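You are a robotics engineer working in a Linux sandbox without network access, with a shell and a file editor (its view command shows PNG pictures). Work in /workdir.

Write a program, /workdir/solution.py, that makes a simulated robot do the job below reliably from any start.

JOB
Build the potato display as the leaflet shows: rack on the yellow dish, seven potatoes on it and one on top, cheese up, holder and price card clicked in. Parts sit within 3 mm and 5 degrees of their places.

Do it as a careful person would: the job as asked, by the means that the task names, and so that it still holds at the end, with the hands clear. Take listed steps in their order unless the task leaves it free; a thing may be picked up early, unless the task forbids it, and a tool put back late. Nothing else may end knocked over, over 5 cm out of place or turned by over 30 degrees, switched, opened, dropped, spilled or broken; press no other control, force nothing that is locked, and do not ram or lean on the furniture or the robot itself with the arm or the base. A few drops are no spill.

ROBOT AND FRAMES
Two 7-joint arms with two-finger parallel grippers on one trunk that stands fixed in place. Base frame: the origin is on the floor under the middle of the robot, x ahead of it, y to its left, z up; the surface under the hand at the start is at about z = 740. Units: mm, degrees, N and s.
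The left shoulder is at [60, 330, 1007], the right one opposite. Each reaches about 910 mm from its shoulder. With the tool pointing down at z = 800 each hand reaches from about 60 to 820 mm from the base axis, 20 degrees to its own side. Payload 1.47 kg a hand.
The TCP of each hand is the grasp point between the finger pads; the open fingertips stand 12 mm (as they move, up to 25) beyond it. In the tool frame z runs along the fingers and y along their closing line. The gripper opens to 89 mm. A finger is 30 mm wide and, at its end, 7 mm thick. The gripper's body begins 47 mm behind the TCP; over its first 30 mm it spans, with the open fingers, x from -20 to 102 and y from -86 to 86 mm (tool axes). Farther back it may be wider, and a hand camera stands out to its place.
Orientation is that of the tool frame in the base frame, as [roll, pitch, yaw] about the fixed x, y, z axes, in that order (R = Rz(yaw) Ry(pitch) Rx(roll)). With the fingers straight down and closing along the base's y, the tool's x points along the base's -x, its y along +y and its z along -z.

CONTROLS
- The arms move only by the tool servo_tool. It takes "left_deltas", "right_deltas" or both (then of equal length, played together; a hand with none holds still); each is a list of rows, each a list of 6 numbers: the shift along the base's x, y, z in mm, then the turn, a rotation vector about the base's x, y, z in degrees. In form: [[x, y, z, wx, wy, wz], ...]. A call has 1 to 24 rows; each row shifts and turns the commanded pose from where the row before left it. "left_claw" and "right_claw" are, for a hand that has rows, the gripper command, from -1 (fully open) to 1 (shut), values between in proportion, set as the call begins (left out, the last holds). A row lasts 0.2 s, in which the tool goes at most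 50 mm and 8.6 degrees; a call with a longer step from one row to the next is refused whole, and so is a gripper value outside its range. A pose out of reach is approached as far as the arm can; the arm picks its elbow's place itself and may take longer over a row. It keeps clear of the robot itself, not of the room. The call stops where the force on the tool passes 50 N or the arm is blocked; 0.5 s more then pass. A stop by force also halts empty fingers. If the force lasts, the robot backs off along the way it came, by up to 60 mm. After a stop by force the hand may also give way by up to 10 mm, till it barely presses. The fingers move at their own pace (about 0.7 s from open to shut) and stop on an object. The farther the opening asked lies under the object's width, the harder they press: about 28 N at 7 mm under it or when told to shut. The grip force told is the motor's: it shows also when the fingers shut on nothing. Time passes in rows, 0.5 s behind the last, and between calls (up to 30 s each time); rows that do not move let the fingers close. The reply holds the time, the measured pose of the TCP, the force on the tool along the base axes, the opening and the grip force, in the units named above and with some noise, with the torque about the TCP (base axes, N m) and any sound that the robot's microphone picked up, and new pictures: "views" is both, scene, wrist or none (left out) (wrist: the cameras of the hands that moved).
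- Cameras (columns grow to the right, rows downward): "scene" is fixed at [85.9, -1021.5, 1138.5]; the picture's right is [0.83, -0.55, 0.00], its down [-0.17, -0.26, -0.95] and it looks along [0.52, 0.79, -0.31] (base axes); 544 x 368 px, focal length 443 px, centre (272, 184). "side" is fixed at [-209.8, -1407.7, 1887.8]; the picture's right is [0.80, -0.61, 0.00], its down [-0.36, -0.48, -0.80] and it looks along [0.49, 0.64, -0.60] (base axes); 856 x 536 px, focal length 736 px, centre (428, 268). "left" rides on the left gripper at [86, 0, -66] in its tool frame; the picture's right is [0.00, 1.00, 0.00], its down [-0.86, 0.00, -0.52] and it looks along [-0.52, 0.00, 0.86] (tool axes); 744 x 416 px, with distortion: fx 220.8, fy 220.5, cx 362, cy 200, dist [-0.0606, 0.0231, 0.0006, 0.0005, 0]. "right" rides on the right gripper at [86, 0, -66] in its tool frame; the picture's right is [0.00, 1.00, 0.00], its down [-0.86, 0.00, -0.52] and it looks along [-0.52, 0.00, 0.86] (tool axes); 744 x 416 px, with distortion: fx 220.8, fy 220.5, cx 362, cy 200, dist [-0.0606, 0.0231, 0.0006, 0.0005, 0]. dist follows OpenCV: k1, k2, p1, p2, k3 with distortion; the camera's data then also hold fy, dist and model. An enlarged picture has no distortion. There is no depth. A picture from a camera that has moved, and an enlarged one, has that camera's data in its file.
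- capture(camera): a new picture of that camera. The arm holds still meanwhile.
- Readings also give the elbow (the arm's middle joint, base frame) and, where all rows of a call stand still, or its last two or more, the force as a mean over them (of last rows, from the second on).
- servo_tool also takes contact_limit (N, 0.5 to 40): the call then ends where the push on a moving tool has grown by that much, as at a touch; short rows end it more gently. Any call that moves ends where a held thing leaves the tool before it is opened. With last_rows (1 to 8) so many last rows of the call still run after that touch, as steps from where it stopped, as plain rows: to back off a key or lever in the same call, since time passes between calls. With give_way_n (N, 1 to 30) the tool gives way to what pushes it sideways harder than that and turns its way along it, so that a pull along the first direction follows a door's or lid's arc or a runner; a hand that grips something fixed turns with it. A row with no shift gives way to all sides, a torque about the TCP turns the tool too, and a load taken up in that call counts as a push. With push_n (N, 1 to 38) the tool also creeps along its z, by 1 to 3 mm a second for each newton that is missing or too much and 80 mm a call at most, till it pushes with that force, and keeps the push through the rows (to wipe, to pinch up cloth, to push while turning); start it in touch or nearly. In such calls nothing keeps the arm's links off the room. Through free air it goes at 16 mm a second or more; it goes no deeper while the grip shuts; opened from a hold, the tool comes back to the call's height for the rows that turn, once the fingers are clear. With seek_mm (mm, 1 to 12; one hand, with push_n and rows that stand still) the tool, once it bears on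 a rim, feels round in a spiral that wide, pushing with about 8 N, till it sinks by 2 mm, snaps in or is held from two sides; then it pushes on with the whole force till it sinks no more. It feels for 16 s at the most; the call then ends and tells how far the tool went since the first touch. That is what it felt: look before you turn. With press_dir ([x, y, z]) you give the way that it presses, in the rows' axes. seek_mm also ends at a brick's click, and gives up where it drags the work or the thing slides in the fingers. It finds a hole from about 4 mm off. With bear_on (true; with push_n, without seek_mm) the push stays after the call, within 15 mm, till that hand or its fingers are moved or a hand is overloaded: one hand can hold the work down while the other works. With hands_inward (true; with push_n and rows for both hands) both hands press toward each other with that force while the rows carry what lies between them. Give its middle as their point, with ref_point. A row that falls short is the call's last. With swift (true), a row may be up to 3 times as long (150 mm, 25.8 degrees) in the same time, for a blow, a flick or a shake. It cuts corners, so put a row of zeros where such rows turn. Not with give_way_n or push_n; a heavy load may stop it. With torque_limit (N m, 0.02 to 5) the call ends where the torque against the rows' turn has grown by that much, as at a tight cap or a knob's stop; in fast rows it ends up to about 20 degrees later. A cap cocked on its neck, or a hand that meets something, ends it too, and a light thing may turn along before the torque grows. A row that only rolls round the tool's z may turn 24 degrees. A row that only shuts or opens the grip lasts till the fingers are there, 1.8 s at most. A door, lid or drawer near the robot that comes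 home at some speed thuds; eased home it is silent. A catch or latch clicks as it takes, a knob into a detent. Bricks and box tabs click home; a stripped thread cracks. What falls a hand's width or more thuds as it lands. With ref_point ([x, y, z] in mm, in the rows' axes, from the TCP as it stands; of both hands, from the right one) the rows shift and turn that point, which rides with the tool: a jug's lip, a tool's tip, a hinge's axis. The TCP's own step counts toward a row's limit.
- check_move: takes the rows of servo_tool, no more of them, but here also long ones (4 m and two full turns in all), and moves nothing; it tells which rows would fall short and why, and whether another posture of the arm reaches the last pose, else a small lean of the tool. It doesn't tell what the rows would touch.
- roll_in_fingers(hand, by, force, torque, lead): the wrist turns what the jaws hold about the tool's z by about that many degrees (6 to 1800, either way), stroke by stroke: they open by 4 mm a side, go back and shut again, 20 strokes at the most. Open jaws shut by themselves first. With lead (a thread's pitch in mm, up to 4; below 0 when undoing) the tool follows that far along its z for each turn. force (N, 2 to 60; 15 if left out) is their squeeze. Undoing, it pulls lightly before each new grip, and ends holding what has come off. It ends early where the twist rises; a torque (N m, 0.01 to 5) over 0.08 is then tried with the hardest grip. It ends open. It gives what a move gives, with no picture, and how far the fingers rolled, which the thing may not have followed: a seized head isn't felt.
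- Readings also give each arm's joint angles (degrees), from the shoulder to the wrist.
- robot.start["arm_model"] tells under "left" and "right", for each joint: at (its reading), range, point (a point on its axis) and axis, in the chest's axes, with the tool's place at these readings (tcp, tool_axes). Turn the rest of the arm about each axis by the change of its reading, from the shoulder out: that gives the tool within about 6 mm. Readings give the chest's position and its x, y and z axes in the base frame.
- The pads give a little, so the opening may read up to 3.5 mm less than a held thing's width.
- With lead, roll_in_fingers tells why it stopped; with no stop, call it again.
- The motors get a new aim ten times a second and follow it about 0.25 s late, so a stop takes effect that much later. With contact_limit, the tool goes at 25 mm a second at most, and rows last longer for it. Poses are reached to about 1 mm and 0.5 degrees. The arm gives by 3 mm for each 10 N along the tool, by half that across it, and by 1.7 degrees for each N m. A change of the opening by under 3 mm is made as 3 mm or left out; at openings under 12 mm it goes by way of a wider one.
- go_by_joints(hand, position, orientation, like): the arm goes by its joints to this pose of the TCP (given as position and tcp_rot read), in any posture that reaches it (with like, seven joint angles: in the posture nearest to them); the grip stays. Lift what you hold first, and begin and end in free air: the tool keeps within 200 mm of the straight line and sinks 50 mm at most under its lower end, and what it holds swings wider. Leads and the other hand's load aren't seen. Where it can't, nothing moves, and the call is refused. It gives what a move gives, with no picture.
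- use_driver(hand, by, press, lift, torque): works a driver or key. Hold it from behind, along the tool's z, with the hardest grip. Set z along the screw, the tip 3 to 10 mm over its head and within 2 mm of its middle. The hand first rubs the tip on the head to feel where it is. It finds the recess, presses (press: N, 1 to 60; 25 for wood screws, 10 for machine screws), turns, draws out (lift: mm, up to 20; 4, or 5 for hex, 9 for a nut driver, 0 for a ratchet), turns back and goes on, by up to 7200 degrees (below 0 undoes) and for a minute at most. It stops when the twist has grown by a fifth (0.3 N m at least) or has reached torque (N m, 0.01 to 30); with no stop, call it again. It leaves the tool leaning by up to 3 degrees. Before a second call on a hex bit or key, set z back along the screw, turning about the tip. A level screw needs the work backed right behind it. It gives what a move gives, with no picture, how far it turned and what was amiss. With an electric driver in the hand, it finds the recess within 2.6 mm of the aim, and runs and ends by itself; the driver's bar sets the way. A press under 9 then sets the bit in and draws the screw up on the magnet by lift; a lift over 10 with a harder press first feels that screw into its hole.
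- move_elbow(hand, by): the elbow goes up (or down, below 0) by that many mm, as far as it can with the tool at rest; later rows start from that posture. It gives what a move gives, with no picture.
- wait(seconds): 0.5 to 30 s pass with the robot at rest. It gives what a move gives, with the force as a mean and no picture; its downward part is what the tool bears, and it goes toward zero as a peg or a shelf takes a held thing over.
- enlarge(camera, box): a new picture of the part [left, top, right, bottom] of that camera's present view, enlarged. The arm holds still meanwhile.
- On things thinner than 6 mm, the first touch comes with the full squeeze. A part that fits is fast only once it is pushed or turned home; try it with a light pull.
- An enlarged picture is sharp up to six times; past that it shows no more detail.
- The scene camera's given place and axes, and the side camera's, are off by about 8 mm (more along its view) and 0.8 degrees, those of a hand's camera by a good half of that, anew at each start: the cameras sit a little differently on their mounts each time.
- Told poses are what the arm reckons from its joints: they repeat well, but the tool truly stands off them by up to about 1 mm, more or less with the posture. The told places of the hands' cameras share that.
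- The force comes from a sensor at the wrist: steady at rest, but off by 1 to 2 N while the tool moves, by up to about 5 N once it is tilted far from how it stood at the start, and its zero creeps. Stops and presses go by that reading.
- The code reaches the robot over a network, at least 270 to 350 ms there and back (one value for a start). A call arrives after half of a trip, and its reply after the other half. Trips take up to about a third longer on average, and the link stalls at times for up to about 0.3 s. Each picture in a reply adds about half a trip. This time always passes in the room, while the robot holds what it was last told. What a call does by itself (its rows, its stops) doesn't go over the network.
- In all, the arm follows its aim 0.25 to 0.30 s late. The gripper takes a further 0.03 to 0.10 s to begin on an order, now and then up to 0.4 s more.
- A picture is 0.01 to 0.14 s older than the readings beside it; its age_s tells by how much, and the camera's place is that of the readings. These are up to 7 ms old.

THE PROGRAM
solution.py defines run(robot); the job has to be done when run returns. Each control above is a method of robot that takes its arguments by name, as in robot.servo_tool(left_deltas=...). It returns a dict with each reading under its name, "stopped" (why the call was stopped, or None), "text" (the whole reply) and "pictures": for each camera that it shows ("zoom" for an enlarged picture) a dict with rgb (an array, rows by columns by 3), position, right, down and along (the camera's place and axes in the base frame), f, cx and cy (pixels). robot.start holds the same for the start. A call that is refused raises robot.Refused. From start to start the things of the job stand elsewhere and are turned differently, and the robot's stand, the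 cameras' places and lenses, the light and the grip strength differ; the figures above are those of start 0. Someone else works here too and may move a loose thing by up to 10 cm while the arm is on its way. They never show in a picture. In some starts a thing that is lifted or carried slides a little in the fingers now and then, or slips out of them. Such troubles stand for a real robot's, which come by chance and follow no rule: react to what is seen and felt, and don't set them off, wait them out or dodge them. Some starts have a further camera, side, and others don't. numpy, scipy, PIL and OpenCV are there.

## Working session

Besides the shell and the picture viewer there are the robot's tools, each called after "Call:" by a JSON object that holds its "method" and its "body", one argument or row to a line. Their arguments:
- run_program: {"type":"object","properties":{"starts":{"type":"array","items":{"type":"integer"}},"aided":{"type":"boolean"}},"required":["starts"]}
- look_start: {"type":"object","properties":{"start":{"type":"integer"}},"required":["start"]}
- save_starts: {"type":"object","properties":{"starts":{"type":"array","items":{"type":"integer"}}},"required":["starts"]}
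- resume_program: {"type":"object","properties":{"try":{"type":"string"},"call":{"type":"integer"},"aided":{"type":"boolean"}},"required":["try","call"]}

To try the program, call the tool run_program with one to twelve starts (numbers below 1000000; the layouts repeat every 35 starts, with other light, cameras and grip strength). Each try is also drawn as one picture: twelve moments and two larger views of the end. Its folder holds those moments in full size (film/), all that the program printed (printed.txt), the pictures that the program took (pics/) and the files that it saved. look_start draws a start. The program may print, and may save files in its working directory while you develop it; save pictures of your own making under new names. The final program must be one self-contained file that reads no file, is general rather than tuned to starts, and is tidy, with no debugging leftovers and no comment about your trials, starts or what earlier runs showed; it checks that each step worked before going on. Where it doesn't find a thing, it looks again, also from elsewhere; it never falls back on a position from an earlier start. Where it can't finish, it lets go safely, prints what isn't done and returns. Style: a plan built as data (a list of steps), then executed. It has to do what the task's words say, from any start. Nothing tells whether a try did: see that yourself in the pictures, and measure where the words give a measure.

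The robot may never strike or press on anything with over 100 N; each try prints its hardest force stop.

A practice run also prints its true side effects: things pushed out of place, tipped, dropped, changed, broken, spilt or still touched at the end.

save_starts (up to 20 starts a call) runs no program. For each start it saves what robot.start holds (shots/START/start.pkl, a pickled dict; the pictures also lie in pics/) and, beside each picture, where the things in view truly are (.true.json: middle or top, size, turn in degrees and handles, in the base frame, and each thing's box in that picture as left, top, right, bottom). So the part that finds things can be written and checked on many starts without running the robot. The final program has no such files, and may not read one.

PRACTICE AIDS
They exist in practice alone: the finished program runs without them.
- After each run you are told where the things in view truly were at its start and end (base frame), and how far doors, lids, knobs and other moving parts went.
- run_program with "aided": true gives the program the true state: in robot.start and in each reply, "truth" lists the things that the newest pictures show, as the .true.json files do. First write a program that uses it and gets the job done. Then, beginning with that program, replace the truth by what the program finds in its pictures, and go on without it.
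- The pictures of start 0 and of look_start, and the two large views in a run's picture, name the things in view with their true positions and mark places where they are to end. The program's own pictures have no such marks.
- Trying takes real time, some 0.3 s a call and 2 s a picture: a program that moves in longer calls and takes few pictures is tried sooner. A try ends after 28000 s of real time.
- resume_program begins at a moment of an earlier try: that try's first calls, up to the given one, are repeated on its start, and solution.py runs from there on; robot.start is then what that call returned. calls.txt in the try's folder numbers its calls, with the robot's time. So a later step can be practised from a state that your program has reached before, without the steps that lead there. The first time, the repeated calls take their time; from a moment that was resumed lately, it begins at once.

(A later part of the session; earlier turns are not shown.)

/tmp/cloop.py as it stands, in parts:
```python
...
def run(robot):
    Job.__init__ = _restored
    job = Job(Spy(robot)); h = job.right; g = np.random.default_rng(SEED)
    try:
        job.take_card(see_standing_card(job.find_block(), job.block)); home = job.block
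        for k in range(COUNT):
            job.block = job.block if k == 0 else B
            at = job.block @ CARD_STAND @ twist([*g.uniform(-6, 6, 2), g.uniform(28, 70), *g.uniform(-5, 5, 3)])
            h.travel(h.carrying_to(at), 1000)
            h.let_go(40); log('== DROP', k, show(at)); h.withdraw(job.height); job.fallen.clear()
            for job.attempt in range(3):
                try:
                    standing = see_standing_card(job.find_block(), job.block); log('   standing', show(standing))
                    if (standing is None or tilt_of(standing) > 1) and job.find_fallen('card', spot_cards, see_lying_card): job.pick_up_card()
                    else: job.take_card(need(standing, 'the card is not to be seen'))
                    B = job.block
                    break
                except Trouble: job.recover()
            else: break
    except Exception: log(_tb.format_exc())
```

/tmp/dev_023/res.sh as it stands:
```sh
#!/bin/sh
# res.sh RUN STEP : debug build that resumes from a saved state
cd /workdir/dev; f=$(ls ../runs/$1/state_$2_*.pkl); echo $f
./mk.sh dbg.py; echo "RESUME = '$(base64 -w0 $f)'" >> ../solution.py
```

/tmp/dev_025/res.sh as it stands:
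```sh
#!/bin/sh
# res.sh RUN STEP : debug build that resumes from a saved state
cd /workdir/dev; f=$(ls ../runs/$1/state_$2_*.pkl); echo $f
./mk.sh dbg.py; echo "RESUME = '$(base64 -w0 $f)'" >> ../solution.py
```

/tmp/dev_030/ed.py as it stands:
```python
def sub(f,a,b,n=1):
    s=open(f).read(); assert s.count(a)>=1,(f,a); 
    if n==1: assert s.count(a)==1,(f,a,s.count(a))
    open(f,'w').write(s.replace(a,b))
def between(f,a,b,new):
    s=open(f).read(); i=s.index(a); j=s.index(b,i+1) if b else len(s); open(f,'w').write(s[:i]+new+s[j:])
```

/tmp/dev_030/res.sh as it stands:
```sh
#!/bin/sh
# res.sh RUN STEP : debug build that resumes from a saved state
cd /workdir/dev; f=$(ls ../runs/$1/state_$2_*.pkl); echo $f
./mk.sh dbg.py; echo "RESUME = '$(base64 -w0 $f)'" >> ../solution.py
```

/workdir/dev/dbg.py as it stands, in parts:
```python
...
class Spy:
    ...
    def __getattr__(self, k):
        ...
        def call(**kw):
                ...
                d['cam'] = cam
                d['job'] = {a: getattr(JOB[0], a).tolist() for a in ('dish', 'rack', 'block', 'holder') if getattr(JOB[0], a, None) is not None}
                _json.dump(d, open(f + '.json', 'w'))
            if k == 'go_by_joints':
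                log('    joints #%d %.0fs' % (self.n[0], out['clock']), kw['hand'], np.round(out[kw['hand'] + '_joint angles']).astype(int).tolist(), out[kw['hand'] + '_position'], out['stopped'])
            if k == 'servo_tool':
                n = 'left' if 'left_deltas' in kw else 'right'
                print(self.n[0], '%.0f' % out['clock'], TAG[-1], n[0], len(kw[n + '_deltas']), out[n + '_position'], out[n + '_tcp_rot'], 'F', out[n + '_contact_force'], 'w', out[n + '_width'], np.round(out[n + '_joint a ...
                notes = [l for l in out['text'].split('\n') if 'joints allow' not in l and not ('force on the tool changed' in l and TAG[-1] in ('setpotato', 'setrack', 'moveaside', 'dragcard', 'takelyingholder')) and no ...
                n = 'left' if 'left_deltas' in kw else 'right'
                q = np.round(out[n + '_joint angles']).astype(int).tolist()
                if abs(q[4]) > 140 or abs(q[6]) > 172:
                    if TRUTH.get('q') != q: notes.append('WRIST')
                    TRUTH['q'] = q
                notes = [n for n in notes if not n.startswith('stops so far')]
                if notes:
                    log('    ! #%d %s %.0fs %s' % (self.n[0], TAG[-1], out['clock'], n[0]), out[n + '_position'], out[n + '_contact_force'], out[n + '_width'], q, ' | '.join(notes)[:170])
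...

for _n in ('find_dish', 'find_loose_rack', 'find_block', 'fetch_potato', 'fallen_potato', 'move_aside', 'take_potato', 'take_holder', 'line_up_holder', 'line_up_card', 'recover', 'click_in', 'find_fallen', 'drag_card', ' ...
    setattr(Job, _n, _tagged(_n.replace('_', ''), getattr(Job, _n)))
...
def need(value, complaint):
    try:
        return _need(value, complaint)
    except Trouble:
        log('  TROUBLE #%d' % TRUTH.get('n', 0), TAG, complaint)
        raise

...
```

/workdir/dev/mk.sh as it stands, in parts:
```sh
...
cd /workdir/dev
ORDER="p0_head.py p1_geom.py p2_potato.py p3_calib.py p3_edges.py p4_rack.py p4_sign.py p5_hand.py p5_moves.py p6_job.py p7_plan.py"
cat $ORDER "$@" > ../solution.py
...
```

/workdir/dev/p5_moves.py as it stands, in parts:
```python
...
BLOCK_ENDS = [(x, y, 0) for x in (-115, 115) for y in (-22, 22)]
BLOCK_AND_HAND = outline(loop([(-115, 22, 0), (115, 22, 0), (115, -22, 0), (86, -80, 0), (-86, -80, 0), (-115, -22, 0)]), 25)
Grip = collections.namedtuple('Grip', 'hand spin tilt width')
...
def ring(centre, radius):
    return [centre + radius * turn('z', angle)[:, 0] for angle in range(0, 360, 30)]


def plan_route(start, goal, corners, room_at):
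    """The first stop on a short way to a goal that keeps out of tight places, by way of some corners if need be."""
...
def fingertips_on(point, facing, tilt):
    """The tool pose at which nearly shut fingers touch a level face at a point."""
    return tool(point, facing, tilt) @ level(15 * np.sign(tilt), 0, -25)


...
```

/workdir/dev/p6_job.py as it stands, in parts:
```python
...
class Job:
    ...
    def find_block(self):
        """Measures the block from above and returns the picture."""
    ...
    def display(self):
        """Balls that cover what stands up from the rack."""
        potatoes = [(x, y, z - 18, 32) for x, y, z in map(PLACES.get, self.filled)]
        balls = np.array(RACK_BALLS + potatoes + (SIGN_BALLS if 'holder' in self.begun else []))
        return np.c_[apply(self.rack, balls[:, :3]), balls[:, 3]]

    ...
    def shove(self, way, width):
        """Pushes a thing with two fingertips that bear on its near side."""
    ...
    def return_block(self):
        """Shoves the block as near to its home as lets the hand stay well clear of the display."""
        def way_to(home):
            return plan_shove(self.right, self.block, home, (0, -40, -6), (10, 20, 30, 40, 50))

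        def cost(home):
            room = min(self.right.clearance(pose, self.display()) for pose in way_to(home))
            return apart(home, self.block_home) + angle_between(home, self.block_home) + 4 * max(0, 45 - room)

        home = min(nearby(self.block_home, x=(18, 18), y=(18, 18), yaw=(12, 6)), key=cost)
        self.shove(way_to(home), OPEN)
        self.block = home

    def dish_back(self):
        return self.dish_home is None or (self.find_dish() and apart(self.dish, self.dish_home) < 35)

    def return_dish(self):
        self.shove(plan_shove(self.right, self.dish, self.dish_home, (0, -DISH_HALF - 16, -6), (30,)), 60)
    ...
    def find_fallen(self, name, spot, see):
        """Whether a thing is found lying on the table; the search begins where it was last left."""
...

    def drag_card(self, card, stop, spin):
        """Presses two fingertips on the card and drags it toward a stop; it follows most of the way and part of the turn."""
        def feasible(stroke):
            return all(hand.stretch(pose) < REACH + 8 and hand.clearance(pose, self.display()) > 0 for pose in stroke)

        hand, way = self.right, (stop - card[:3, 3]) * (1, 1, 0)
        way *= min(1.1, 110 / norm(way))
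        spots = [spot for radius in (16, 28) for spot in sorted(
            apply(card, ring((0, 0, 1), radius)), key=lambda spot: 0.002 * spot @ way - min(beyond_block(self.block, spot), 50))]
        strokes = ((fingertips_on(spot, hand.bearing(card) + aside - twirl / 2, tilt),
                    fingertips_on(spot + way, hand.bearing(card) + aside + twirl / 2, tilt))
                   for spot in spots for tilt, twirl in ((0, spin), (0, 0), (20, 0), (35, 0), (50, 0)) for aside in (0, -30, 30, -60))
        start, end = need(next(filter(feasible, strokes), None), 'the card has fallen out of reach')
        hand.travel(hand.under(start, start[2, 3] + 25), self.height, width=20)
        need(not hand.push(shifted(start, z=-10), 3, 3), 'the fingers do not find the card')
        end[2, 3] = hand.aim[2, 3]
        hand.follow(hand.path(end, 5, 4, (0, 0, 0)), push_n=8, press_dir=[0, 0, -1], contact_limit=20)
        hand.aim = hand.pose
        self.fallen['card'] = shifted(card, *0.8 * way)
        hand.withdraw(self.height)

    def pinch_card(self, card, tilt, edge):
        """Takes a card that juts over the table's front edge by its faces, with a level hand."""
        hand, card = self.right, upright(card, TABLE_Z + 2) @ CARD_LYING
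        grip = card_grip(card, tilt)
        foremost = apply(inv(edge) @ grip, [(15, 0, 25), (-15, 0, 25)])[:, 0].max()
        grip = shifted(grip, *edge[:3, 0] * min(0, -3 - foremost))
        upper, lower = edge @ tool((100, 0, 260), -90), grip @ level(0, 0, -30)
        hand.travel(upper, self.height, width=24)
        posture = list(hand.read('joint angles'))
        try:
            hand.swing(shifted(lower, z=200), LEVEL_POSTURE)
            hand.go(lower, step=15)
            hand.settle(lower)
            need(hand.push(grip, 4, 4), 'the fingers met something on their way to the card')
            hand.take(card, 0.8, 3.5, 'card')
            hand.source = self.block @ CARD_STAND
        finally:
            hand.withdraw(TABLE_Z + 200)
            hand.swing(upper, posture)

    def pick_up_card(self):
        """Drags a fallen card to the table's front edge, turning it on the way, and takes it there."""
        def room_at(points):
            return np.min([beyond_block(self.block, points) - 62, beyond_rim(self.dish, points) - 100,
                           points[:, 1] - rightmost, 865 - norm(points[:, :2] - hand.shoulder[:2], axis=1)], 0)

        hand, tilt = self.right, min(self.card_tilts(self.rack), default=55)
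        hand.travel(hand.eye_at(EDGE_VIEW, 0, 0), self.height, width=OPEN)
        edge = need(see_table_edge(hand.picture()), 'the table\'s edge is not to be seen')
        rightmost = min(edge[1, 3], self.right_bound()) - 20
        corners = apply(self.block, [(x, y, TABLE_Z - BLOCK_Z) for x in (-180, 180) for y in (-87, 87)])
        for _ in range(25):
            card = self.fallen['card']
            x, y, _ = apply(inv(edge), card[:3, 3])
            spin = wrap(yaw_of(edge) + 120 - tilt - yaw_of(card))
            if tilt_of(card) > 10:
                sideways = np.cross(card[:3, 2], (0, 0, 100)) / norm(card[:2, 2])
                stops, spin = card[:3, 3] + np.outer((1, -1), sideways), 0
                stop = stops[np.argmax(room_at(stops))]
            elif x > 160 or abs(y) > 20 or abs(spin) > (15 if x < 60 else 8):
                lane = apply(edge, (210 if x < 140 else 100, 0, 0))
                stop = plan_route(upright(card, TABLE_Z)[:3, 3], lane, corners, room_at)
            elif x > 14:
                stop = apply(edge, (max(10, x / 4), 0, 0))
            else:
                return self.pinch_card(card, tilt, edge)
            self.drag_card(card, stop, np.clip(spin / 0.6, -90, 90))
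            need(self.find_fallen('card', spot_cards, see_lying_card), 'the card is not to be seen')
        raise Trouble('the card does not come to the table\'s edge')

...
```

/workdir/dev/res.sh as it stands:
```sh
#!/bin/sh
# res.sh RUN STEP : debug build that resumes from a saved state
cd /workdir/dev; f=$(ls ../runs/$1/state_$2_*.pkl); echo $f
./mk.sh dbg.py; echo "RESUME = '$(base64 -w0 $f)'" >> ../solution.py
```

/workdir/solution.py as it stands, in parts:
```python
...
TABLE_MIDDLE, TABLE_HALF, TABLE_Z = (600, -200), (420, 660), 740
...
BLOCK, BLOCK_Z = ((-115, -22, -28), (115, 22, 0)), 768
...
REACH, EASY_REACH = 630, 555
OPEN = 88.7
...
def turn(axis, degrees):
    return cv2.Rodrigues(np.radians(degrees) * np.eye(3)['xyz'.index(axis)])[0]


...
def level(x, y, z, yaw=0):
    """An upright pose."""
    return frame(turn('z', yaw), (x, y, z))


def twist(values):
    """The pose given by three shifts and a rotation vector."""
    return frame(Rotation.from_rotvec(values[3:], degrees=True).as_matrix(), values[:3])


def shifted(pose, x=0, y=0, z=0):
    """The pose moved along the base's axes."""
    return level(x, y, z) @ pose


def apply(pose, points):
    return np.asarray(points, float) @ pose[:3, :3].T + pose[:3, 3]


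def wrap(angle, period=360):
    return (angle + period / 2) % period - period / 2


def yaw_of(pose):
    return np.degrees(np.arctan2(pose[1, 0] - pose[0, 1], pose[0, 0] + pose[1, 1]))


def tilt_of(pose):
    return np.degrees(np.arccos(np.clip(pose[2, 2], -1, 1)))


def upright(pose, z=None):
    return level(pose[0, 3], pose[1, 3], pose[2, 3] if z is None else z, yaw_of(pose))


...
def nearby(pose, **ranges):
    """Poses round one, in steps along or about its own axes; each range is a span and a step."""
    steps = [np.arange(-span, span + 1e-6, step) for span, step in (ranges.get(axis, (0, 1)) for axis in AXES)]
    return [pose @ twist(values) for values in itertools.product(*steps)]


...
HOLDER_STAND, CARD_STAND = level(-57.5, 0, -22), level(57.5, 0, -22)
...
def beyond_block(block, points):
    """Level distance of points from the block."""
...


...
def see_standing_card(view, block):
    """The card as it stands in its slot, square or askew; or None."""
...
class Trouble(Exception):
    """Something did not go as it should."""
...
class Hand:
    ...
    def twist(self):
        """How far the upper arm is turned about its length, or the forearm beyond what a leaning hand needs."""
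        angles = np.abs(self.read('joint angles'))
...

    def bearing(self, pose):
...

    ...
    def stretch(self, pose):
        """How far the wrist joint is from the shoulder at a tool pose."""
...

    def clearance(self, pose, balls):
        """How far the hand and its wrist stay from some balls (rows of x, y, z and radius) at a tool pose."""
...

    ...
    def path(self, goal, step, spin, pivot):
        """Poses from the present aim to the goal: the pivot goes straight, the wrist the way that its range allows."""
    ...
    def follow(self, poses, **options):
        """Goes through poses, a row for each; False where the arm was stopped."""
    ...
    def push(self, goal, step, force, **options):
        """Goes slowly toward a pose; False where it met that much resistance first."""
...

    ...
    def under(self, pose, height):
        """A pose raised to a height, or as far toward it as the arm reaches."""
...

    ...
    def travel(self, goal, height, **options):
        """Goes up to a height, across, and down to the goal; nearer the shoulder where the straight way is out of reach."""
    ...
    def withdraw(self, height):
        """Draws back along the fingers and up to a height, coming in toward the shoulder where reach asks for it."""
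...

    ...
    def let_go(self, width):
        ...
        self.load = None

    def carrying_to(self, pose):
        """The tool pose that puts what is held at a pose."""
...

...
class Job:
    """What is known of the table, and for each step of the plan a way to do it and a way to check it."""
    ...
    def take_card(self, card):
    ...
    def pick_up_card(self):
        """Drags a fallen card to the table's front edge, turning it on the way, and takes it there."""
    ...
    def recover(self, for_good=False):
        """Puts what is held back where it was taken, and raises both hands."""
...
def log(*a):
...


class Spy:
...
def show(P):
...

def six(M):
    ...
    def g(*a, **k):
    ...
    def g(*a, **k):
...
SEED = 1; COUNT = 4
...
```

```bash
cd /workdir/dev; cat > /tmp/e.py <<'EOF'
from ed import *
between('p6_job.py', "    def drag_card(self, card, stop, spin):", "    def pinch_card(", '''    def drag(self, spots, way, spin=0):
        """Presses two fingertips on the first spot within reach and drags what lies there, turning it where the arm allows."""
        def feasible(stroke):
            return all(hand.stretch(pose) < REACH + 8 and hand.clearance(pose, self.display()) > 0 for pose in stroke)

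        hand = self.right
        facing = hand.bearing(level(*spots[0]))
        strokes = ((fingertips_on(spot, facing + aside - twirl / 2, tilt), fingertips_on(spot + way, facing + aside + twirl / 2, tilt))
                   for spot in spots for tilt, twirl in ((0, spin), (0, 0), (20, 0), (35, 0), (50, 0)) for aside in (0, -30, 30, -60))
        start, end = need(next(filter(feasible, strokes), None), 'what is to be dragged lies out of reach')
        hand.travel(hand.under(start, start[2, 3] + 25), self.height, width=20)
        need(not hand.push(shifted(start, z=-10), 3, 3), 'the fingers find nothing to drag')
        end[2, 3] = hand.aim[2, 3]
        hand.follow(hand.path(end, 5, 4, (0, 0, 0)), push_n=8, press_dir=[0, 0, -1], contact_limit=20)
        hand.aim = hand.pose
        hand.withdraw(self.height)

    def drag_card(self, card, stop, spin):
        """Drags the card toward a stop; it follows most of the way and part of the turn."""
        way = (stop - card[:3, 3]) * (1, 1, 0)
        way *= min(1.1, 110 / norm(way))
        spots = [spot for radius in (16, 28) for spot in sorted(
            apply(card, ring((0, 0, 1), radius)), key=lambda spot: 0.002 * spot @ way - min(beyond_block(self.block, spot), 50))]
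        self.drag(spots, way, np.clip(spin / 0.6, -90, 90))
        self.fallen['card'] = shifted(card, *0.8 * way)

    def free_card(self, card):
        """Drags the block from under a card that leans on it."""
        along, uphill = apply(inv(self.block), card[:3, 3])[0], -card[:3, 2] * (1, 1, 0) / norm(card[:2, 2])
        self.drag(apply(self.block, [(x, 0, 0) for x in sorted(range(-100, 101, 10), key=abs) if abs(x - along) > 80]), 28 * uphill)
        self.block = shifted(self.block, *25 * uphill)
        self.find_block()

''')
between('p6_job.py', "        corners = apply(self.block, [(x, y, TABLE_Z - BLOCK_Z)", "        raise Trouble('the card does not come", '''        for _ in range(25):
            card = self.fallen['card']
            x, y, _ = apply(inv(edge), card[:3, 3])
            spin = wrap(yaw_of(edge) + 120 - tilt - yaw_of(card))
            if tilt_of(card) > 10:
                self.free_card(card)
            elif x > 160 or abs(y) > 20 or abs(spin) > (15 if x < 60 else 8):
                lane, corners = apply(edge, (210 if x < 140 else 100, 0, 0)), apply(self.block, ROUND_BLOCK)
                self.drag_card(card, plan_route(upright(card, TABLE_Z)[:3, 3], lane, corners, room_at), spin)
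            elif x > 14:
                self.drag_card(card, apply(edge, (max(10, x / 4), 0, 0)), spin)
            else:
                return self.pinch_card(card, tilt, edge)
            need(self.find_fallen('card', spot_cards, see_lying_card), 'the card is not to be seen')
''')
sub('p5_moves.py', "BLOCK_AND_HAND =", "ROUND_BLOCK = [(x, y, TABLE_Z - BLOCK_Z) for x in (-180, 180) for y in (-87, 87)]\nBLOCK_AND_HAND =")
sub('p6_job.py', """        home = min(nearby(self.block_home, x=(18, 18), y=(18, 18), yaw=(12, 6)), key=cost)
        self.shove(way_to(home), OPEN)
        self.block = home
""", """        home = min(nearby(self.block_home, x=(18, 18), y=(18, 18), yaw=(12, 6)), key=cost)
        aside, ahead, _ = apply(inv(self.block), home[:3, 3])
        if ahead > abs(aside) / 2:
            self.shove(way_to(home), OPEN)
        else:
            self.drag([self.block[:3, 3]], (home - self.block)[:3, 3], wrap(yaw_of(home) - yaw_of(self.block)))
        self.block = home
""")
sub('dbg.py', "'drag_card', ", "'drag', ")
sub('dbg.py', "'dragcard', ", "'drag', ")
EOF
./py /tmp/e.py; sed -i 's/job.block = job.block if k == 0 else B/pass/' /tmp/cloop.py; ./res.sh 018_start53 21; (echo "SEED = 1; COUNT = 6"; cat /tmp/cloop.py) >> ../solution.py
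```

```text
../runs/018_start53/state_21_call558.pkl
2196 ../solution.py
```

Call:
{"method": "resume_program", "body": {
  "try": "018_start53",
  "call": 558,
  "aided": true
}}

```text
start 53: the program ran to its end; ended at 1130 s after 167 calls; force stops 0; side effects: pd card is still touched; picture: runs/040_start53/film.png
truly, at the start (base frame, mm): square yellow dish middle [597.0, -293.0, 776.0], turned 177.0 degrees; potato rack middle [592.0, -632.0, 765.0], turned 46.0 degrees; cheese potato middle [452.0, -73.0, 764.0], turned -178.0 degrees; cheese potato middle [453.0, 13.0, 764.0], turned 175.0 degrees; cheese potato middle [452.0, 96.0, 764.0], turned 0.0 degrees; cheese potato middle [550.0, -74.0, 764.0], turned 179.0 degrees; cheese potato middle [549.0, 8.0, 764.0], turned -5.0 degrees; cheese potato middle [552.0, 98.0, 764.0], turned -176.0 degrees; cheese potato middle [646.0, -79.0, 764.0], turned 3.0 degrees; cheese potato middle [649.0, 10.0, 764.0], turned 177.0 degrees; card holder middle [839.0, -455.0, 811.0], turned -104.0 degrees; cheese potato price card middle [813.0, -567.0, 781.0], turned -104.0 degrees; dark baking tray middle [550.0, 10.0, 746.0], turned -91.0 degrees; uncapped kale pouch middle [557.0, 300.0, 806.0], turned -87.0 degrees; uncapped kale pouch middle [627.0, 300.0, 806.0], turned -92.0 degrees; uncapped kale pouch middle [697.0, 300.0, 806.0], turned -89.0 degrees
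truly, at the end (base frame, mm): square yellow dish middle [597.0, -293.0, 776.0], turned 177.0 degrees; potato rack middle [597.0, -292.0, 820.0], turned -94.0 degrees; cheese potato middle [662.0, -343.0, 835.0], turned -93.0 degrees; cheese potato middle [595.0, -291.0, 874.0], turned -94.0 degrees; cheese potato middle [595.0, -291.0, 835.0], turned -93.0 degrees; cheese potato middle [668.0, -248.0, 835.0], turned -94.0 degrees; cheese potato middle [591.0, -368.0, 835.0], turned -94.0 degrees; cheese potato middle [522.0, -335.0, 835.0], turned -93.0 degrees; cheese potato middle [601.0, -214.0, 835.0], turned -94.0 degrees; cheese potato middle [528.0, -240.0, 835.0], turned -93.0 degrees; card holder middle [704.0, -298.0, 881.0], turned -93.0 degrees; cheese potato price card middle [742.0, -548.0, 830.0], turned -123.0 degrees; slotted block middle [797.0, -502.0, 754.0], turned -123.0 degrees; uncapped carrot pouch middle [557.0, 420.0, 806.0], turned -93.0 degrees; uncapped kale pouch middle [557.0, 300.0, 806.0], turned -87.0 degrees; uncapped carrot pouch middle [627.0, 420.0, 806.0], turned -88.0 degrees
truly, parts that move: pizza box inner wall turns from 90 (shut) to 0 (open) degrees: 0 at the start, 0 to 0 on the way, 0 at the end; pizza box wall top turns from 90 (shut) to 0 (open) degrees: -0 at the start, -0 to -0 on the way, -0 at the end; pizza box front wall turns from 90 (shut) to 0 (open) degrees: -0 at the start, -0 to -0 on the way, -0 at the end; pizza box right front ear turns from 90 (shut) to 0 (open) degrees: -0 at the start, -0 to -0 on the way, -0 at the end
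```

```bash
cd /workdir/runs/040_start53; cut -c1-170 log.txt; tail -8 trace.txt | cut -c1-200
```

```text
    001_findblock_rz see_block (774.9 -487.9 768.0 yaw -121.5 tilt 0.0) 0.91 T(774 -489 754 yaw -121 tilt 0)
    001_findblock_rz see_outline (744.8 -537.2 746.0 yaw -121.5 tilt 0.0) 1.00 
    002_takecard_rw see_outline (775.3 -485.6 768.0 yaw -121.4 tilt 0.0) 0.58 
== DROP 0 (749.3 -539.9 780.1 yaw -122.3 tilt 4.9)
    003_findblock_rz see_block (774.4 -488.6 768.0 yaw -121.4 tilt 0.0) 0.74 T(774 -489 754 yaw -121 tilt 0)
    003_findblock_rz see_outline None 0.42 
    003_findblock_rz see_outline None 0.66 
   standing None
    005_findfallen_rz see_lying_card (709.9 -504.9 757.6 yaw 58.5 tilt 28.0) 1.00 T(710 -506 757 yaw -121 tilt 117)
    006_x_rw see_outline (197.9 -635.0 740.0 yaw 0.8 tilt 0.0) 0.94 
    006_x_rw see_table_edge (197.9 -635.0 740.0 yaw 0.8 tilt 0.0) 0.94 
    007_findblock_rz see_block (797.5 -501.5 768.0 yaw -122.8 tilt 0.0) 0.91 T(797 -502 754 yaw -123 tilt 0)
    008_findfallen_rz see_lying_card (706.2 -502.4 741.8 yaw 59.6 tilt 0.2) 1.00 T(707 -503 741 yaw -120 tilt 90)
    DRAG to [ 627. -606.] spin 36
    009_findfallen_rz see_lying_card (653.0 -569.6 741.8 yaw 94.6 tilt 0.1) 1.00 T(653 -570 741 yaw -85 tilt 90)
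    DRAG to [ 298. -634.] spin 1
    010_findfallen_rz see_lying_card (564.1 -582.5 741.6 yaw 94.6 tilt 0.1) 1.00 T(564 -584 741 yaw -85 tilt 90)
    DRAG to [ 298. -634.] spin 1
    011_findfallen_rz see_lying_card (473.9 -595.0 741.2 yaw 95.1 tilt 1.1) 1.00 T(475 -596 741 yaw -85 tilt 90)
    DRAG to [ 298. -634.] spin 1
    012_findfallen_rz see_lying_card (382.4 -613.3 741.4 yaw 95.5 tilt 1.1) 1.00 T(383 -614 741 yaw -84 tilt 90)
    DRAG to [ 298. -634.] spin 0
    013_findfallen_rz see_lying_card (306.5 -628.9 741.4 yaw 96.3 tilt 1.0) 1.00 T(307 -629 741 yaw -84 tilt 90)
    DRAG to [ 225. -635.] spin -0
    014_findfallen_rz see_lying_card (231.7 -633.7 741.3 yaw 98.2 tilt 0.8) 1.00 T(232 -634 741 yaw -82 tilt 90)
    DRAG to [ 208. -635.] spin -2
    015_findfallen_rz see_lying_card (214.4 -636.4 741.6 yaw 94.9 tilt 0.8) 1.00 T(215 -637 741 yaw -85 tilt 90)
    DRAG to [ 208. -635.] spin 1
    016_findfallen_rz see_lying_card (209.4 -635.9 741.9 yaw 95.9 tilt 0.8) 1.00 T(210 -637 741 yaw -84 tilt 90)
    joints #144 1090s right [-104, 28, -6, 115, 47, 119, 114] [139.8, -655.8, 941.8] None
    joints #156 1112s right [-39, -18, -11, 129, -4, 68, 40] [298.1, -633.8, 1000.5] None
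    ! #159 x 1120s r [744.3, -550.0, 874.4] [1.1, -2.1, 0.8] 2.0 [-29, 70, 10, 26, 19, 85, -83] right hand out of reach, approached as far as the arm can: row 1 (row 1: t
    ! #162 x 1125s r [745.4, -550.1, 874.5] [1.4, -1.8, 1.1] 2.0 [-29, 70, 10, 27, 19, 85, -84] right hand out of reach, approached as far as the arm can: row 1 (row 1: t
    ! #165 x 1128s r [745.3, -550.1, 874.2] [1.1, -1.7, 1.1] 2.0 [-29, 70, 10, 27, 19, 85, -84] right hand out of reach, approached as far as the arm can: row 1 (row 1: t
Traceback (most recent call last):
  File "solution.py", line 2208, in run
    h.travel(h.carrying_to(at), 1000)
    ~~~~~~~~^^^^^^^^^^^^^^^^^^^^^^^^^
  File "solution.py", line 890, in travel
    self.go(pose, **options)
    ~~~~~~~^^^^^^^^^^^^^^^^^
  File "solution.py", line 869, in go
    raise Trouble(f'the {self.name} hand cannot get to where it should')
<run_path>.Trouble: the right hand cannot get to where it should

160 1121 x r 1 [744.6, -550.7, 875.4] [-174.1, -27.3, 54.4] F [1.1, -1.7, 1.1] w 2.0 [-29, 70, 10, 26, 19, 85, -83] None
161 1123 x r 1 [744.6, -550.7, 875.3] [-174.1, -27.3, 54.4] F [1.3, -1.9, 0.8] w 2.0 [-29, 70, 10, 26, 19, 85, -83] None
162 1125 x r 1 [745.4, -550.1, 874.5] [-174.2, -27.4, 54.4] F [1.4, -1.8, 1.1] w 2.0 [-29, 70, 10, 27, 19, 85, -84] None
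163 1126 x r 1 [745.3, -550.1, 874.2] [-174.2, -27.4, 54.4] F [1.3, -1.6, 0.9] w 2.0 [-29, 70, 10, 27, 19, 85, -84] None
164 1127 x r 1 [745.3, -550.1, 874.2] [-174.2, -27.4, 54.4] F [1.1, -1.8, 1.0] w 2.0 [-29, 70, 10, 27, 19, 85, -84] None
165 1128 x r 1 [745.3, -550.1, 874.2] [-174.2, -27.4, 54.4] F [1.1, -1.7, 1.1] w 2.0 [-29, 70, 10, 27, 19, 85, -84] None
166 1129 x r 1 [745.3, -550.1, 874.2] [-174.2, -27.4, 54.4] F [1.2, -1.8, 1.0] w 2.0 [-29, 70, 10, 27, 19, 85, -84] None
167 1130 x r 1 [745.3, -550.1, 874.2] [-174.2, -27.4, 54.4] F [1.2, -1.6, 1.0] w 2.0 [-29, 70, 10, 27, 19, 85, -84] None
```

```bash
cd /workdir/dev; cat > /tmp/cloop.py <<'EOF'
EXTRA = dict(clutter=[], missed=[], rack_trim=np.zeros(2), fallen={}); SHIFT = 1
def run(robot):
    Job.__init__ = _restored
    job = Job(Spy(robot)); h = job.right; g = np.random.default_rng(SEED)
    try:
        job.take_card(see_standing_card(job.find_block(), job.block)); home = job.block
        for k in range(COUNT):
            for spread in np.linspace(6, 90, 400):
                at = job.block @ CARD_STAND @ twist([*g.uniform(-spread, spread, 2), g.uniform(28, 70), *g.uniform(-5, 5, 3)])
                if h.stretch(h.carrying_to(at)) < 632: break
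            h.travel(h.carrying_to(at), 1000)
            h.let_go(40); log('== DROP', k, show(at), six(inv(job.block @ CARD_STAND) @ at)); h.withdraw(job.height); job.fallen.clear()
            for job.attempt in range(3):
                try:
                    standing = see_standing_card(job.find_block(), job.block); log('   standing', show(standing))
                    if (standing is None or tilt_of(standing) > 1) and job.find_fallen('card', spot_cards, see_lying_card): job.pick_up_card()
                    else: job.take_card(need(standing, 'the card is not to be seen'))
                    break
                except Trouble: job.recover()
            else: break
    except Exception: log(_tb.format_exc())
EOF
./res.sh 018_start53 21; (echo "SEED = 2; COUNT = 6"; cat /tmp/cloop.py) >> ../solution.py
```

```text
../runs/018_start53/state_21_call558.pkl
2196 ../solution.py
```

Call:
{"method": "resume_program", "body": {
  "try": "018_start53",
  "call": 558,
  "aided": true
}}

```text
start 53: the program ran to its end; ended at 2153 s after 689 calls; force stops 0; side effects: pd card is still touched; picture: runs/041_start53/film.png
truly, at the start (base frame, mm): square yellow dish middle [597.0, -293.0, 776.0], turned 177.0 degrees; potato rack middle [592.0, -632.0, 765.0], turned 46.0 degrees; cheese potato middle [452.0, -73.0, 764.0], turned -178.0 degrees; cheese potato middle [453.0, 13.0, 764.0], turned 175.0 degrees; cheese potato middle [452.0, 96.0, 764.0], turned 0.0 degrees; cheese potato middle [550.0, -74.0, 764.0], turned 179.0 degrees; cheese potato middle [549.0, 8.0, 764.0], turned -5.0 degrees; cheese potato middle [552.0, 98.0, 764.0], turned -176.0 degrees; cheese potato middle [646.0, -79.0, 764.0], turned 3.0 degrees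; cheese potato middle [649.0, 10.0, 764.0], turned 177.0 degrees; card holder middle [839.0, -455.0, 811.0], turned -104.0 degrees; cheese potato price card middle [813.0, -567.0, 781.0], turned -104.0 degrees; dark baking tray middle [550.0, 10.0, 746.0], turned -91.0 degrees; uncapped kale pouch middle [557.0, 300.0, 806.0], turned -87.0 degrees; uncapped kale pouch middle [627.0, 300.0, 806.0], turned -92.0 degrees; uncapped kale pouch middle [697.0, 300.0, 806.0], turned -89.0 degrees
truly, at the end (base frame, mm): square yellow dish middle [597.0, -293.0, 776.0], turned 177.0 degrees; potato rack middle [597.0, -292.0, 820.0], turned -94.0 degrees; cheese potato middle [662.0, -343.0, 835.0], turned -93.0 degrees; cheese potato middle [595.0, -291.0, 874.0], turned -94.0 degrees; cheese potato middle [595.0, -291.0, 835.0], turned -93.0 degrees; cheese potato middle [668.0, -248.0, 835.0], turned -94.0 degrees; cheese potato middle [591.0, -368.0, 835.0], turned -94.0 degrees; cheese potato middle [522.0, -335.0, 835.0], turned -93.0 degrees; cheese potato middle [601.0, -214.0, 835.0], turned -94.0 degrees; cheese potato middle [528.0, -240.0, 835.0], turned -93.0 degrees; card holder middle [704.0, -298.0, 881.0], turned -93.0 degrees; cheese potato price card middle [297.0, -615.0, 959.0], turned 90.0 degrees; uncapped carrot pouch middle [557.0, 420.0, 806.0], turned -93.0 degrees; uncapped kale pouch middle [557.0, 300.0, 806.0], turned -87.0 degrees; uncapped carrot pouch middle [627.0, 420.0, 806.0], turned -88.0 degrees; uncapped kale pouch middle [627.0, 300.0, 806.0], turned -92.0 degrees
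truly, parts that move: pizza box inner wall turns from 90 (shut) to 0 (open) degrees: 0 at the start, 0 to 0 on the way, 0 at the end; pizza box wall top turns from 90 (shut) to 0 (open) degrees: -0 at the start, -0 to -0 on the way, -0 at the end; pizza box front wall turns from 90 (shut) to 0 (open) degrees: -0 at the start, -0 to -0 on the way, -0 at the end; pizza box right front ear turns from 90 (shut) to 0 (open) degrees: -0 at the start, -0 to -0 on the way, -0 at the end
```

```bash
cd /workdir/runs/041_start53; cut -c1-150 log.txt | grep -v "see_outline\|joints\|DRAG to\|table_edge"
```

```text
    001_findblock_rz see_block (774.9 -487.9 768.0 yaw -121.5 tilt 0.0) 0.91 T(774 -489 754 yaw -121 tilt 0)
== DROP 0 (742.1 -530.7 785.5 yaw -125.0 tilt 1.7) [-3.9, -5.5, 39.5, 1.6, 0.6, -3.5]
    003_findblock_rz see_block (774.5 -488.5 768.0 yaw -121.5 tilt 0.0) 0.90 T(775 -489 754 yaw -121 tilt 0)
   standing None
    005_findfallen_rz see_lying_card (697.9 -502.5 741.1 yaw 59.1 tilt 0.5) 1.00 T(698 -504 741 yaw -121 tilt 90)
    007_findfallen_rz see_lying_card (635.4 -529.4 741.4 yaw 99.4 tilt 0.0) 1.00 T(636 -530 741 yaw -81 tilt 90)
    008_findfallen_rz see_lying_card (545.8 -558.1 741.2 yaw 93.3 tilt 1.1) 1.00 T(546 -559 741 yaw -87 tilt 90)
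    009_findfallen_rz see_lying_card (458.1 -582.4 741.6 yaw 94.0 tilt 1.0) 1.00 T(459 -583 741 yaw -86 tilt 90)
    010_findfallen_rz see_lying_card (370.3 -608.9 741.5 yaw 95.2 tilt 1.1) 1.00 T(371 -610 741 yaw -85 tilt 90)
    011_findfallen_rz see_lying_card (308.0 -631.1 741.5 yaw 94.5 tilt 1.0) 1.00 T(308 -632 741 yaw -85 tilt 90)
    012_findfallen_rz see_lying_card (233.2 -632.8 741.6 yaw 95.6 tilt 0.9) 1.00 T(234 -633 741 yaw -84 tilt 90)
    013_findfallen_rz see_lying_card (210.4 -635.1 741.6 yaw 95.0 tilt 0.9) 1.00 T(211 -636 741 yaw -85 tilt 90)
== DROP 1 (746.7 -537.9 791.8 yaw -119.6 tilt 4.9) [-0.8, 2.0, 45.8, 1.3, 4.7, 1.8]
    014_findblock_rz see_block (774.7 -487.9 768.0 yaw -121.5 tilt 0.0) 0.93 T(775 -489 754 yaw -121 tilt 0)
   standing (746.1 -536.1 746.0 yaw -121.5 tilt 0.0)
== DROP 2 (742.1 -533.8 788.5 yaw -118.8 tilt 3.9) [-1.3, -3.8, 42.5, 0.1, 3.9, 2.8]
    016_findblock_rz see_block (775.3 -489.3 768.0 yaw -121.1 tilt 0.0) 0.75 T(775 -489 754 yaw -121 tilt 0)
   standing None
    018_findfallen_rz see_lying_card (696.9 -513.8 756.1 yaw 58.8 tilt 25.0) 1.00 T(697 -515 755 yaw -121 tilt 114)
    020_findblock_rz see_block (799.2 -500.7 768.0 yaw -121.1 tilt 0.0) 0.92 T(799 -502 754 yaw -121 tilt 0)
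    021_findfallen_rz see_lying_card (698.0 -515.1 742.1 yaw 57.6 tilt 0.4) 1.00 T(698 -516 741 yaw -122 tilt 90)
    022_findfallen_rz see_lying_card (642.9 -548.3 741.7 yaw 89.6 tilt 0.3) 1.00 T(643 -549 741 yaw -90 tilt 90)
    023_findfallen_rz see_lying_card (551.5 -569.1 741.3 yaw 96.5 tilt 1.1) 1.00 T(552 -570 741 yaw -83 tilt 90)
    024_findfallen_rz see_lying_card (459.1 -589.1 741.3 yaw 96.8 tilt 1.1) 1.00 T(460 -590 741 yaw -83 tilt 90)
    025_findfallen_rz see_lying_card (370.8 -609.9 741.6 yaw 95.6 tilt 1.0) 1.00 T(371 -611 741 yaw -84 tilt 90)
    026_findfallen_rz see_lying_card (306.4 -628.7 741.4 yaw 96.7 tilt 0.9) 1.00 T(307 -629 741 yaw -83 tilt 90)
    027_findfallen_rz see_lying_card (236.0 -633.8 741.6 yaw 96.7 tilt 0.9) 1.00 T(236 -635 741 yaw -83 tilt 90)
    028_findfallen_rz see_lying_card (211.1 -636.1 741.6 yaw 96.2 tilt 0.8) 1.00 T(211 -637 741 yaw -84 tilt 90)
== DROP 3 (770.8 -541.4 774.4 yaw -125.5 tilt 5.1) [-7.9, -3.3, 28.4, 3.3, -3.9, -4.4]
    029_findblock_rz see_block (798.5 -501.1 768.0 yaw -121.0 tilt 0.0) 0.88 T(799 -502 754 yaw -121 tilt 0)
   standing None
    031_findfallen_rz see_lying_card (733.2 -465.3 756.1 yaw 89.7 tilt 18.0) 1.00 T(734 -466 755 yaw -90 tilt 91)
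    033_findblock_rz see_block (799.2 -523.4 768.0 yaw -122.1 tilt 0.0) 0.93 T(799 -524 754 yaw -122 tilt 0)
    034_findfallen_rz see_lying_card (732.6 -466.9 742.9 yaw 88.5 tilt 0.6) 0.99 T(733 -468 741 yaw -91 tilt 90)
    035_findfallen_rz see_lying_card (699.3 -526.9 741.7 yaw 97.6 tilt 0.2) 1.00 T(699 -528 741 yaw -82 tilt 90)
    036_findfallen_rz see_lying_card (608.3 -547.6 741.6 yaw 96.2 tilt 0.2) 1.00 T(609 -548 741 yaw -84 tilt 90)
    037_findfallen_rz see_lying_card (518.9 -572.1 741.5 yaw 94.6 tilt 1.1) 1.00 T(519 -573 741 yaw -85 tilt 90)
    038_findfallen_rz see_lying_card (429.5 -595.1 741.4 yaw 94.5 tilt 1.1) 1.00 T(430 -596 741 yaw -85 tilt 90)
    039_findfallen_rz see_lying_card (340.1 -620.8 741.5 yaw 95.2 tilt 1.0) 1.00 T(341 -621 741 yaw -85 tilt 90)
    040_findfallen_rz see_lying_card (248.6 -631.2 741.5 yaw 96.1 tilt 1.0) 1.00 T(249 -632 741 yaw -84 tilt 90)
    041_findfallen_rz see_lying_card (215.7 -634.1 741.6 yaw 95.0 tilt 0.8) 1.00 T(216 -635 741 yaw -85 tilt 90)
    042_findfallen_rz see_lying_card (210.3 -637.1 741.5 yaw 95.4 tilt 0.8) 1.00 T(211 -637 741 yaw -85 tilt 90)
== DROP 4 (766.1 -559.5 807.8 yaw -121.9 tilt 5.8) [-9.4, -8.8, 61.8, 4.7, 3.4, 0.2]
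    043_findblock_rz see_block (799.0 -523.8 768.0 yaw -122.1 tilt 0.0) 0.88 T(799 -524 754 yaw -122 tilt 0)
   standing None
    045_findfallen_rz see_lying_card (743.5 -503.3 741.7 yaw 57.9 tilt 1.4) 1.00 T(744 -504 741 yaw -122 tilt 90)
    047_findfallen_rz see_lying_card (681.7 -528.4 741.4 yaw 104.0 tilt 0.1) 1.00 T(682 -529 741 yaw -76 tilt 90)
    048_findfallen_rz see_lying_card (590.9 -547.1 741.4 yaw 92.3 tilt 0.3) 1.00 T(591 -548 741 yaw -88 tilt 90)
    049_findfallen_rz see_lying_card (500.7 -571.8 741.0 yaw 95.5 tilt 1.1) 1.00 T(501 -573 741 yaw -84 tilt 90)
    050_findfallen_rz see_lying_card (409.9 -596.4 741.3 yaw 94.9 tilt 1.0) 1.00 T(411 -597 741 yaw -85 tilt 90)
    051_findfallen_rz see_lying_card (322.3 -622.2 741.3 yaw 95.9 tilt 1.0) 1.00 T(323 -623 741 yaw -84 tilt 90)
    052_findfallen_rz see_lying_card (237.6 -634.3 741.4 yaw 95.6 tilt 0.9) 1.00 T(238 -635 741 yaw -84 tilt 90)
    053_findfallen_rz see_lying_card (213.6 -637.8 741.6 yaw 95.2 tilt 0.8) 1.00 T(214 -638 741 yaw -85 tilt 90)
    054_findfallen_rz see_lying_card (210.9 -638.1 741.4 yaw 94.7 tilt 0.9) 1.00 T(211 -639 741 yaw -85 tilt 90)
== DROP 5 (762.5 -571.8 796.5 yaw -125.1 tilt 5.0) [2.6, -5.4, 50.5, 5.0, 0.6, -3.0]
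    055_findblock_rz see_block (799.5 -523.4 768.0 yaw -122.1 tilt 0.0) 0.87 T(799 -524 754 yaw -122 tilt 0)
   standing None
    057_findfallen_rz see_lying_card (696.9 -554.8 741.5 yaw 54.0 tilt 0.3) 1.00 T(697 -555 741 yaw -126 tilt 90)
    059_findfallen_rz see_lying_card (630.7 -545.3 741.6 yaw 99.3 tilt 0.1) 1.00 T(631 -546 741 yaw -81 tilt 90)
    060_findfallen_rz see_lying_card (538.9 -565.3 741.3 yaw 94.1 tilt 1.1) 1.00 T(540 -566 741 yaw -86 tilt 90)
    061_findfallen_rz see_lying_card (449.2 -588.5 741.6 yaw 94.5 tilt 1.1) 1.00 T(450 -589 741 yaw -85 tilt 90)
    062_findfallen_rz see_lying_card (358.9 -612.9 741.5 yaw 94.5 tilt 1.1) 1.00 T(359 -614 741 yaw -85 tilt 90)
    063_findfallen_rz see_lying_card (304.9 -631.3 741.5 yaw 96.7 tilt 0.9) 1.00 T(305 -632 741 yaw -83 tilt 90)
    064_findfallen_rz see_lying_card (232.8 -631.4 741.3 yaw 95.4 tilt 0.8) 1.00 T(233 -632 741 yaw -85 tilt 90)
    065_findfallen_rz see_lying_card (212.0 -636.5 741.5 yaw 95.4 tilt 0.8) 1.00 T(212 -637 741 yaw -85 tilt 90)
    066_findfallen_rz see_lying_card (209.5 -636.8 741.7 yaw 95.0 tilt 0.9) 1.00 T(210 -637 741 yaw -85 tilt 90)
```

```bash
cd /workdir/dev; sed -e 's/at = job.block @ CARD_STAND @ twist(\[\*g.uniform(-spread, spread, 2), g.uniform(28, 70), \*g.uniform(-5, 5, 3)\])/at = job.block @ CARD_STAND @ twist([g.uniform(-spread, spread), g.uniform(3, 12), g.uniform(28, 120), g.uniform(-8, -3), *g.uniform(-8, 8, 2)])/' /tmp/cloop.py > /tmp/cloop2.py; grep -n "at = " /tmp/cloop2.py; ./res.sh 023_start70 21; (echo "SEED = 5; COUNT = 6"; cat /tmp/cloop2.py) >> ../solution.py
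```

```text
9:                at = job.block @ CARD_STAND @ twist([g.uniform(-spread, spread), g.uniform(3, 12), g.uniform(28, 120), g.uniform(-8, -3), *g.uniform(-8, 8, 2)])
../runs/023_start70/state_21_call667.pkl
2196 ../solution.py
```

Call:
{"method": "resume_program", "body": {
  "try": "023_start70",
  "call": 667,
  "aided": true
}}

```text
start 70: the program ran to its end; ended at 2617 s after 845 calls; force stops 0; side effects: none; picture: runs/042_start70/film.png
truly, at the start (base frame, mm): square yellow dish middle [575.0, -186.0, 776.0], turned -93.0 degrees; potato rack middle [471.0, -529.0, 765.0], turned -11.0 degrees; cheese potato middle [476.0, 61.0, 764.0], turned -179.0 degrees; cheese potato middle [479.0, 146.0, 764.0], turned 174.0 degrees; cheese potato middle [480.0, 229.0, 764.0], turned -1.0 degrees; cheese potato middle [574.0, 57.0, 764.0], turned 178.0 degrees; cheese potato middle [575.0, 140.0, 764.0], turned -6.0 degrees; cheese potato middle [580.0, 229.0, 764.0], turned -177.0 degrees; cheese potato middle [670.0, 50.0, 764.0], turned 2.0 degrees; cheese potato middle [675.0, 139.0, 764.0], turned 176.0 degrees; card holder middle [769.0, -467.0, 811.0], turned -55.0 degrees; cheese potato price card middle [836.0, -561.0, 781.0], turned -55.0 degrees; dark baking tray middle [576.0, 141.0, 746.0], turned -92.0 degrees; uncapped kale pouch middle [557.0, 400.0, 806.0], turned -87.0 degrees; uncapped kale pouch middle [627.0, 400.0, 806.0], turned -92.0 degrees; uncapped kale pouch middle [697.0, 400.0, 806.0], turned -89.0 degrees
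truly, at the end (base frame, mm): square yellow dish middle [575.0, -186.0, 776.0], turned -93.0 degrees; potato rack middle [575.0, -186.0, 820.0], turned -93.0 degrees; cheese potato middle [641.0, -236.0, 835.0], turned -93.0 degrees; cheese potato middle [645.0, -141.0, 835.0], turned -93.0 degrees; cheese potato middle [577.0, -108.0, 835.0], turned -93.0 degrees; cheese potato middle [570.0, -262.0, 835.0], turned -93.0 degrees; cheese potato middle [573.0, -186.0, 835.0], turned -93.0 degrees; cheese potato middle [506.0, -133.0, 835.0], turned -93.0 degrees; cheese potato middle [500.0, -230.0, 835.0], turned -93.0 degrees; cheese potato middle [574.0, -185.0, 874.0], turned -94.0 degrees; card holder middle [683.0, -192.0, 881.0], turned -93.0 degrees; cheese potato price card middle [619.0, -559.0, 741.0], turned -85.0 degrees; pizza box left front ear middle [575.0, -828.0, 741.0], turned to 0.0 degrees (shut 90.0, open 0.0); pickle tub middle [672.0, -840.0, 750.0], turned -90.0 degrees; tomato pizza middle [672.0, -930.0, 750.0], turned 90.0 degrees; pizza box left side middle [578.0, -945.0, 741.0], turned to 0.0 degrees (shut 90.0, open 0.0)
truly, parts that move: pizza box left front ear turns from 90 (shut) to 0 (open) degrees: -0 at the start, -0 to -0 on the way, 0 at the end; pizza box inner wall turns from 90 (shut) to 0 (open) degrees: 0 at the start, 0 to 0 on the way, 0 at the end; pizza box right front ear turns from 90 (shut) to 0 (open) degrees: -0 at the start, -0 to -0 on the way, 0 at the end; pizza box wall top turns from 90 (shut) to 0 (open) degrees: -0 at the start, -0 to -0 on the way, 0 at the end; pizza box front wall turns from 90 (shut) to 0 (open) degrees: -0 at the start, -0 to -0 on the way, 0 at the end; pizza box left side turns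 from 90 (shut) to 0 (open) degrees: 0 at the start, 0 to 0 on the way, 0 at the end
```

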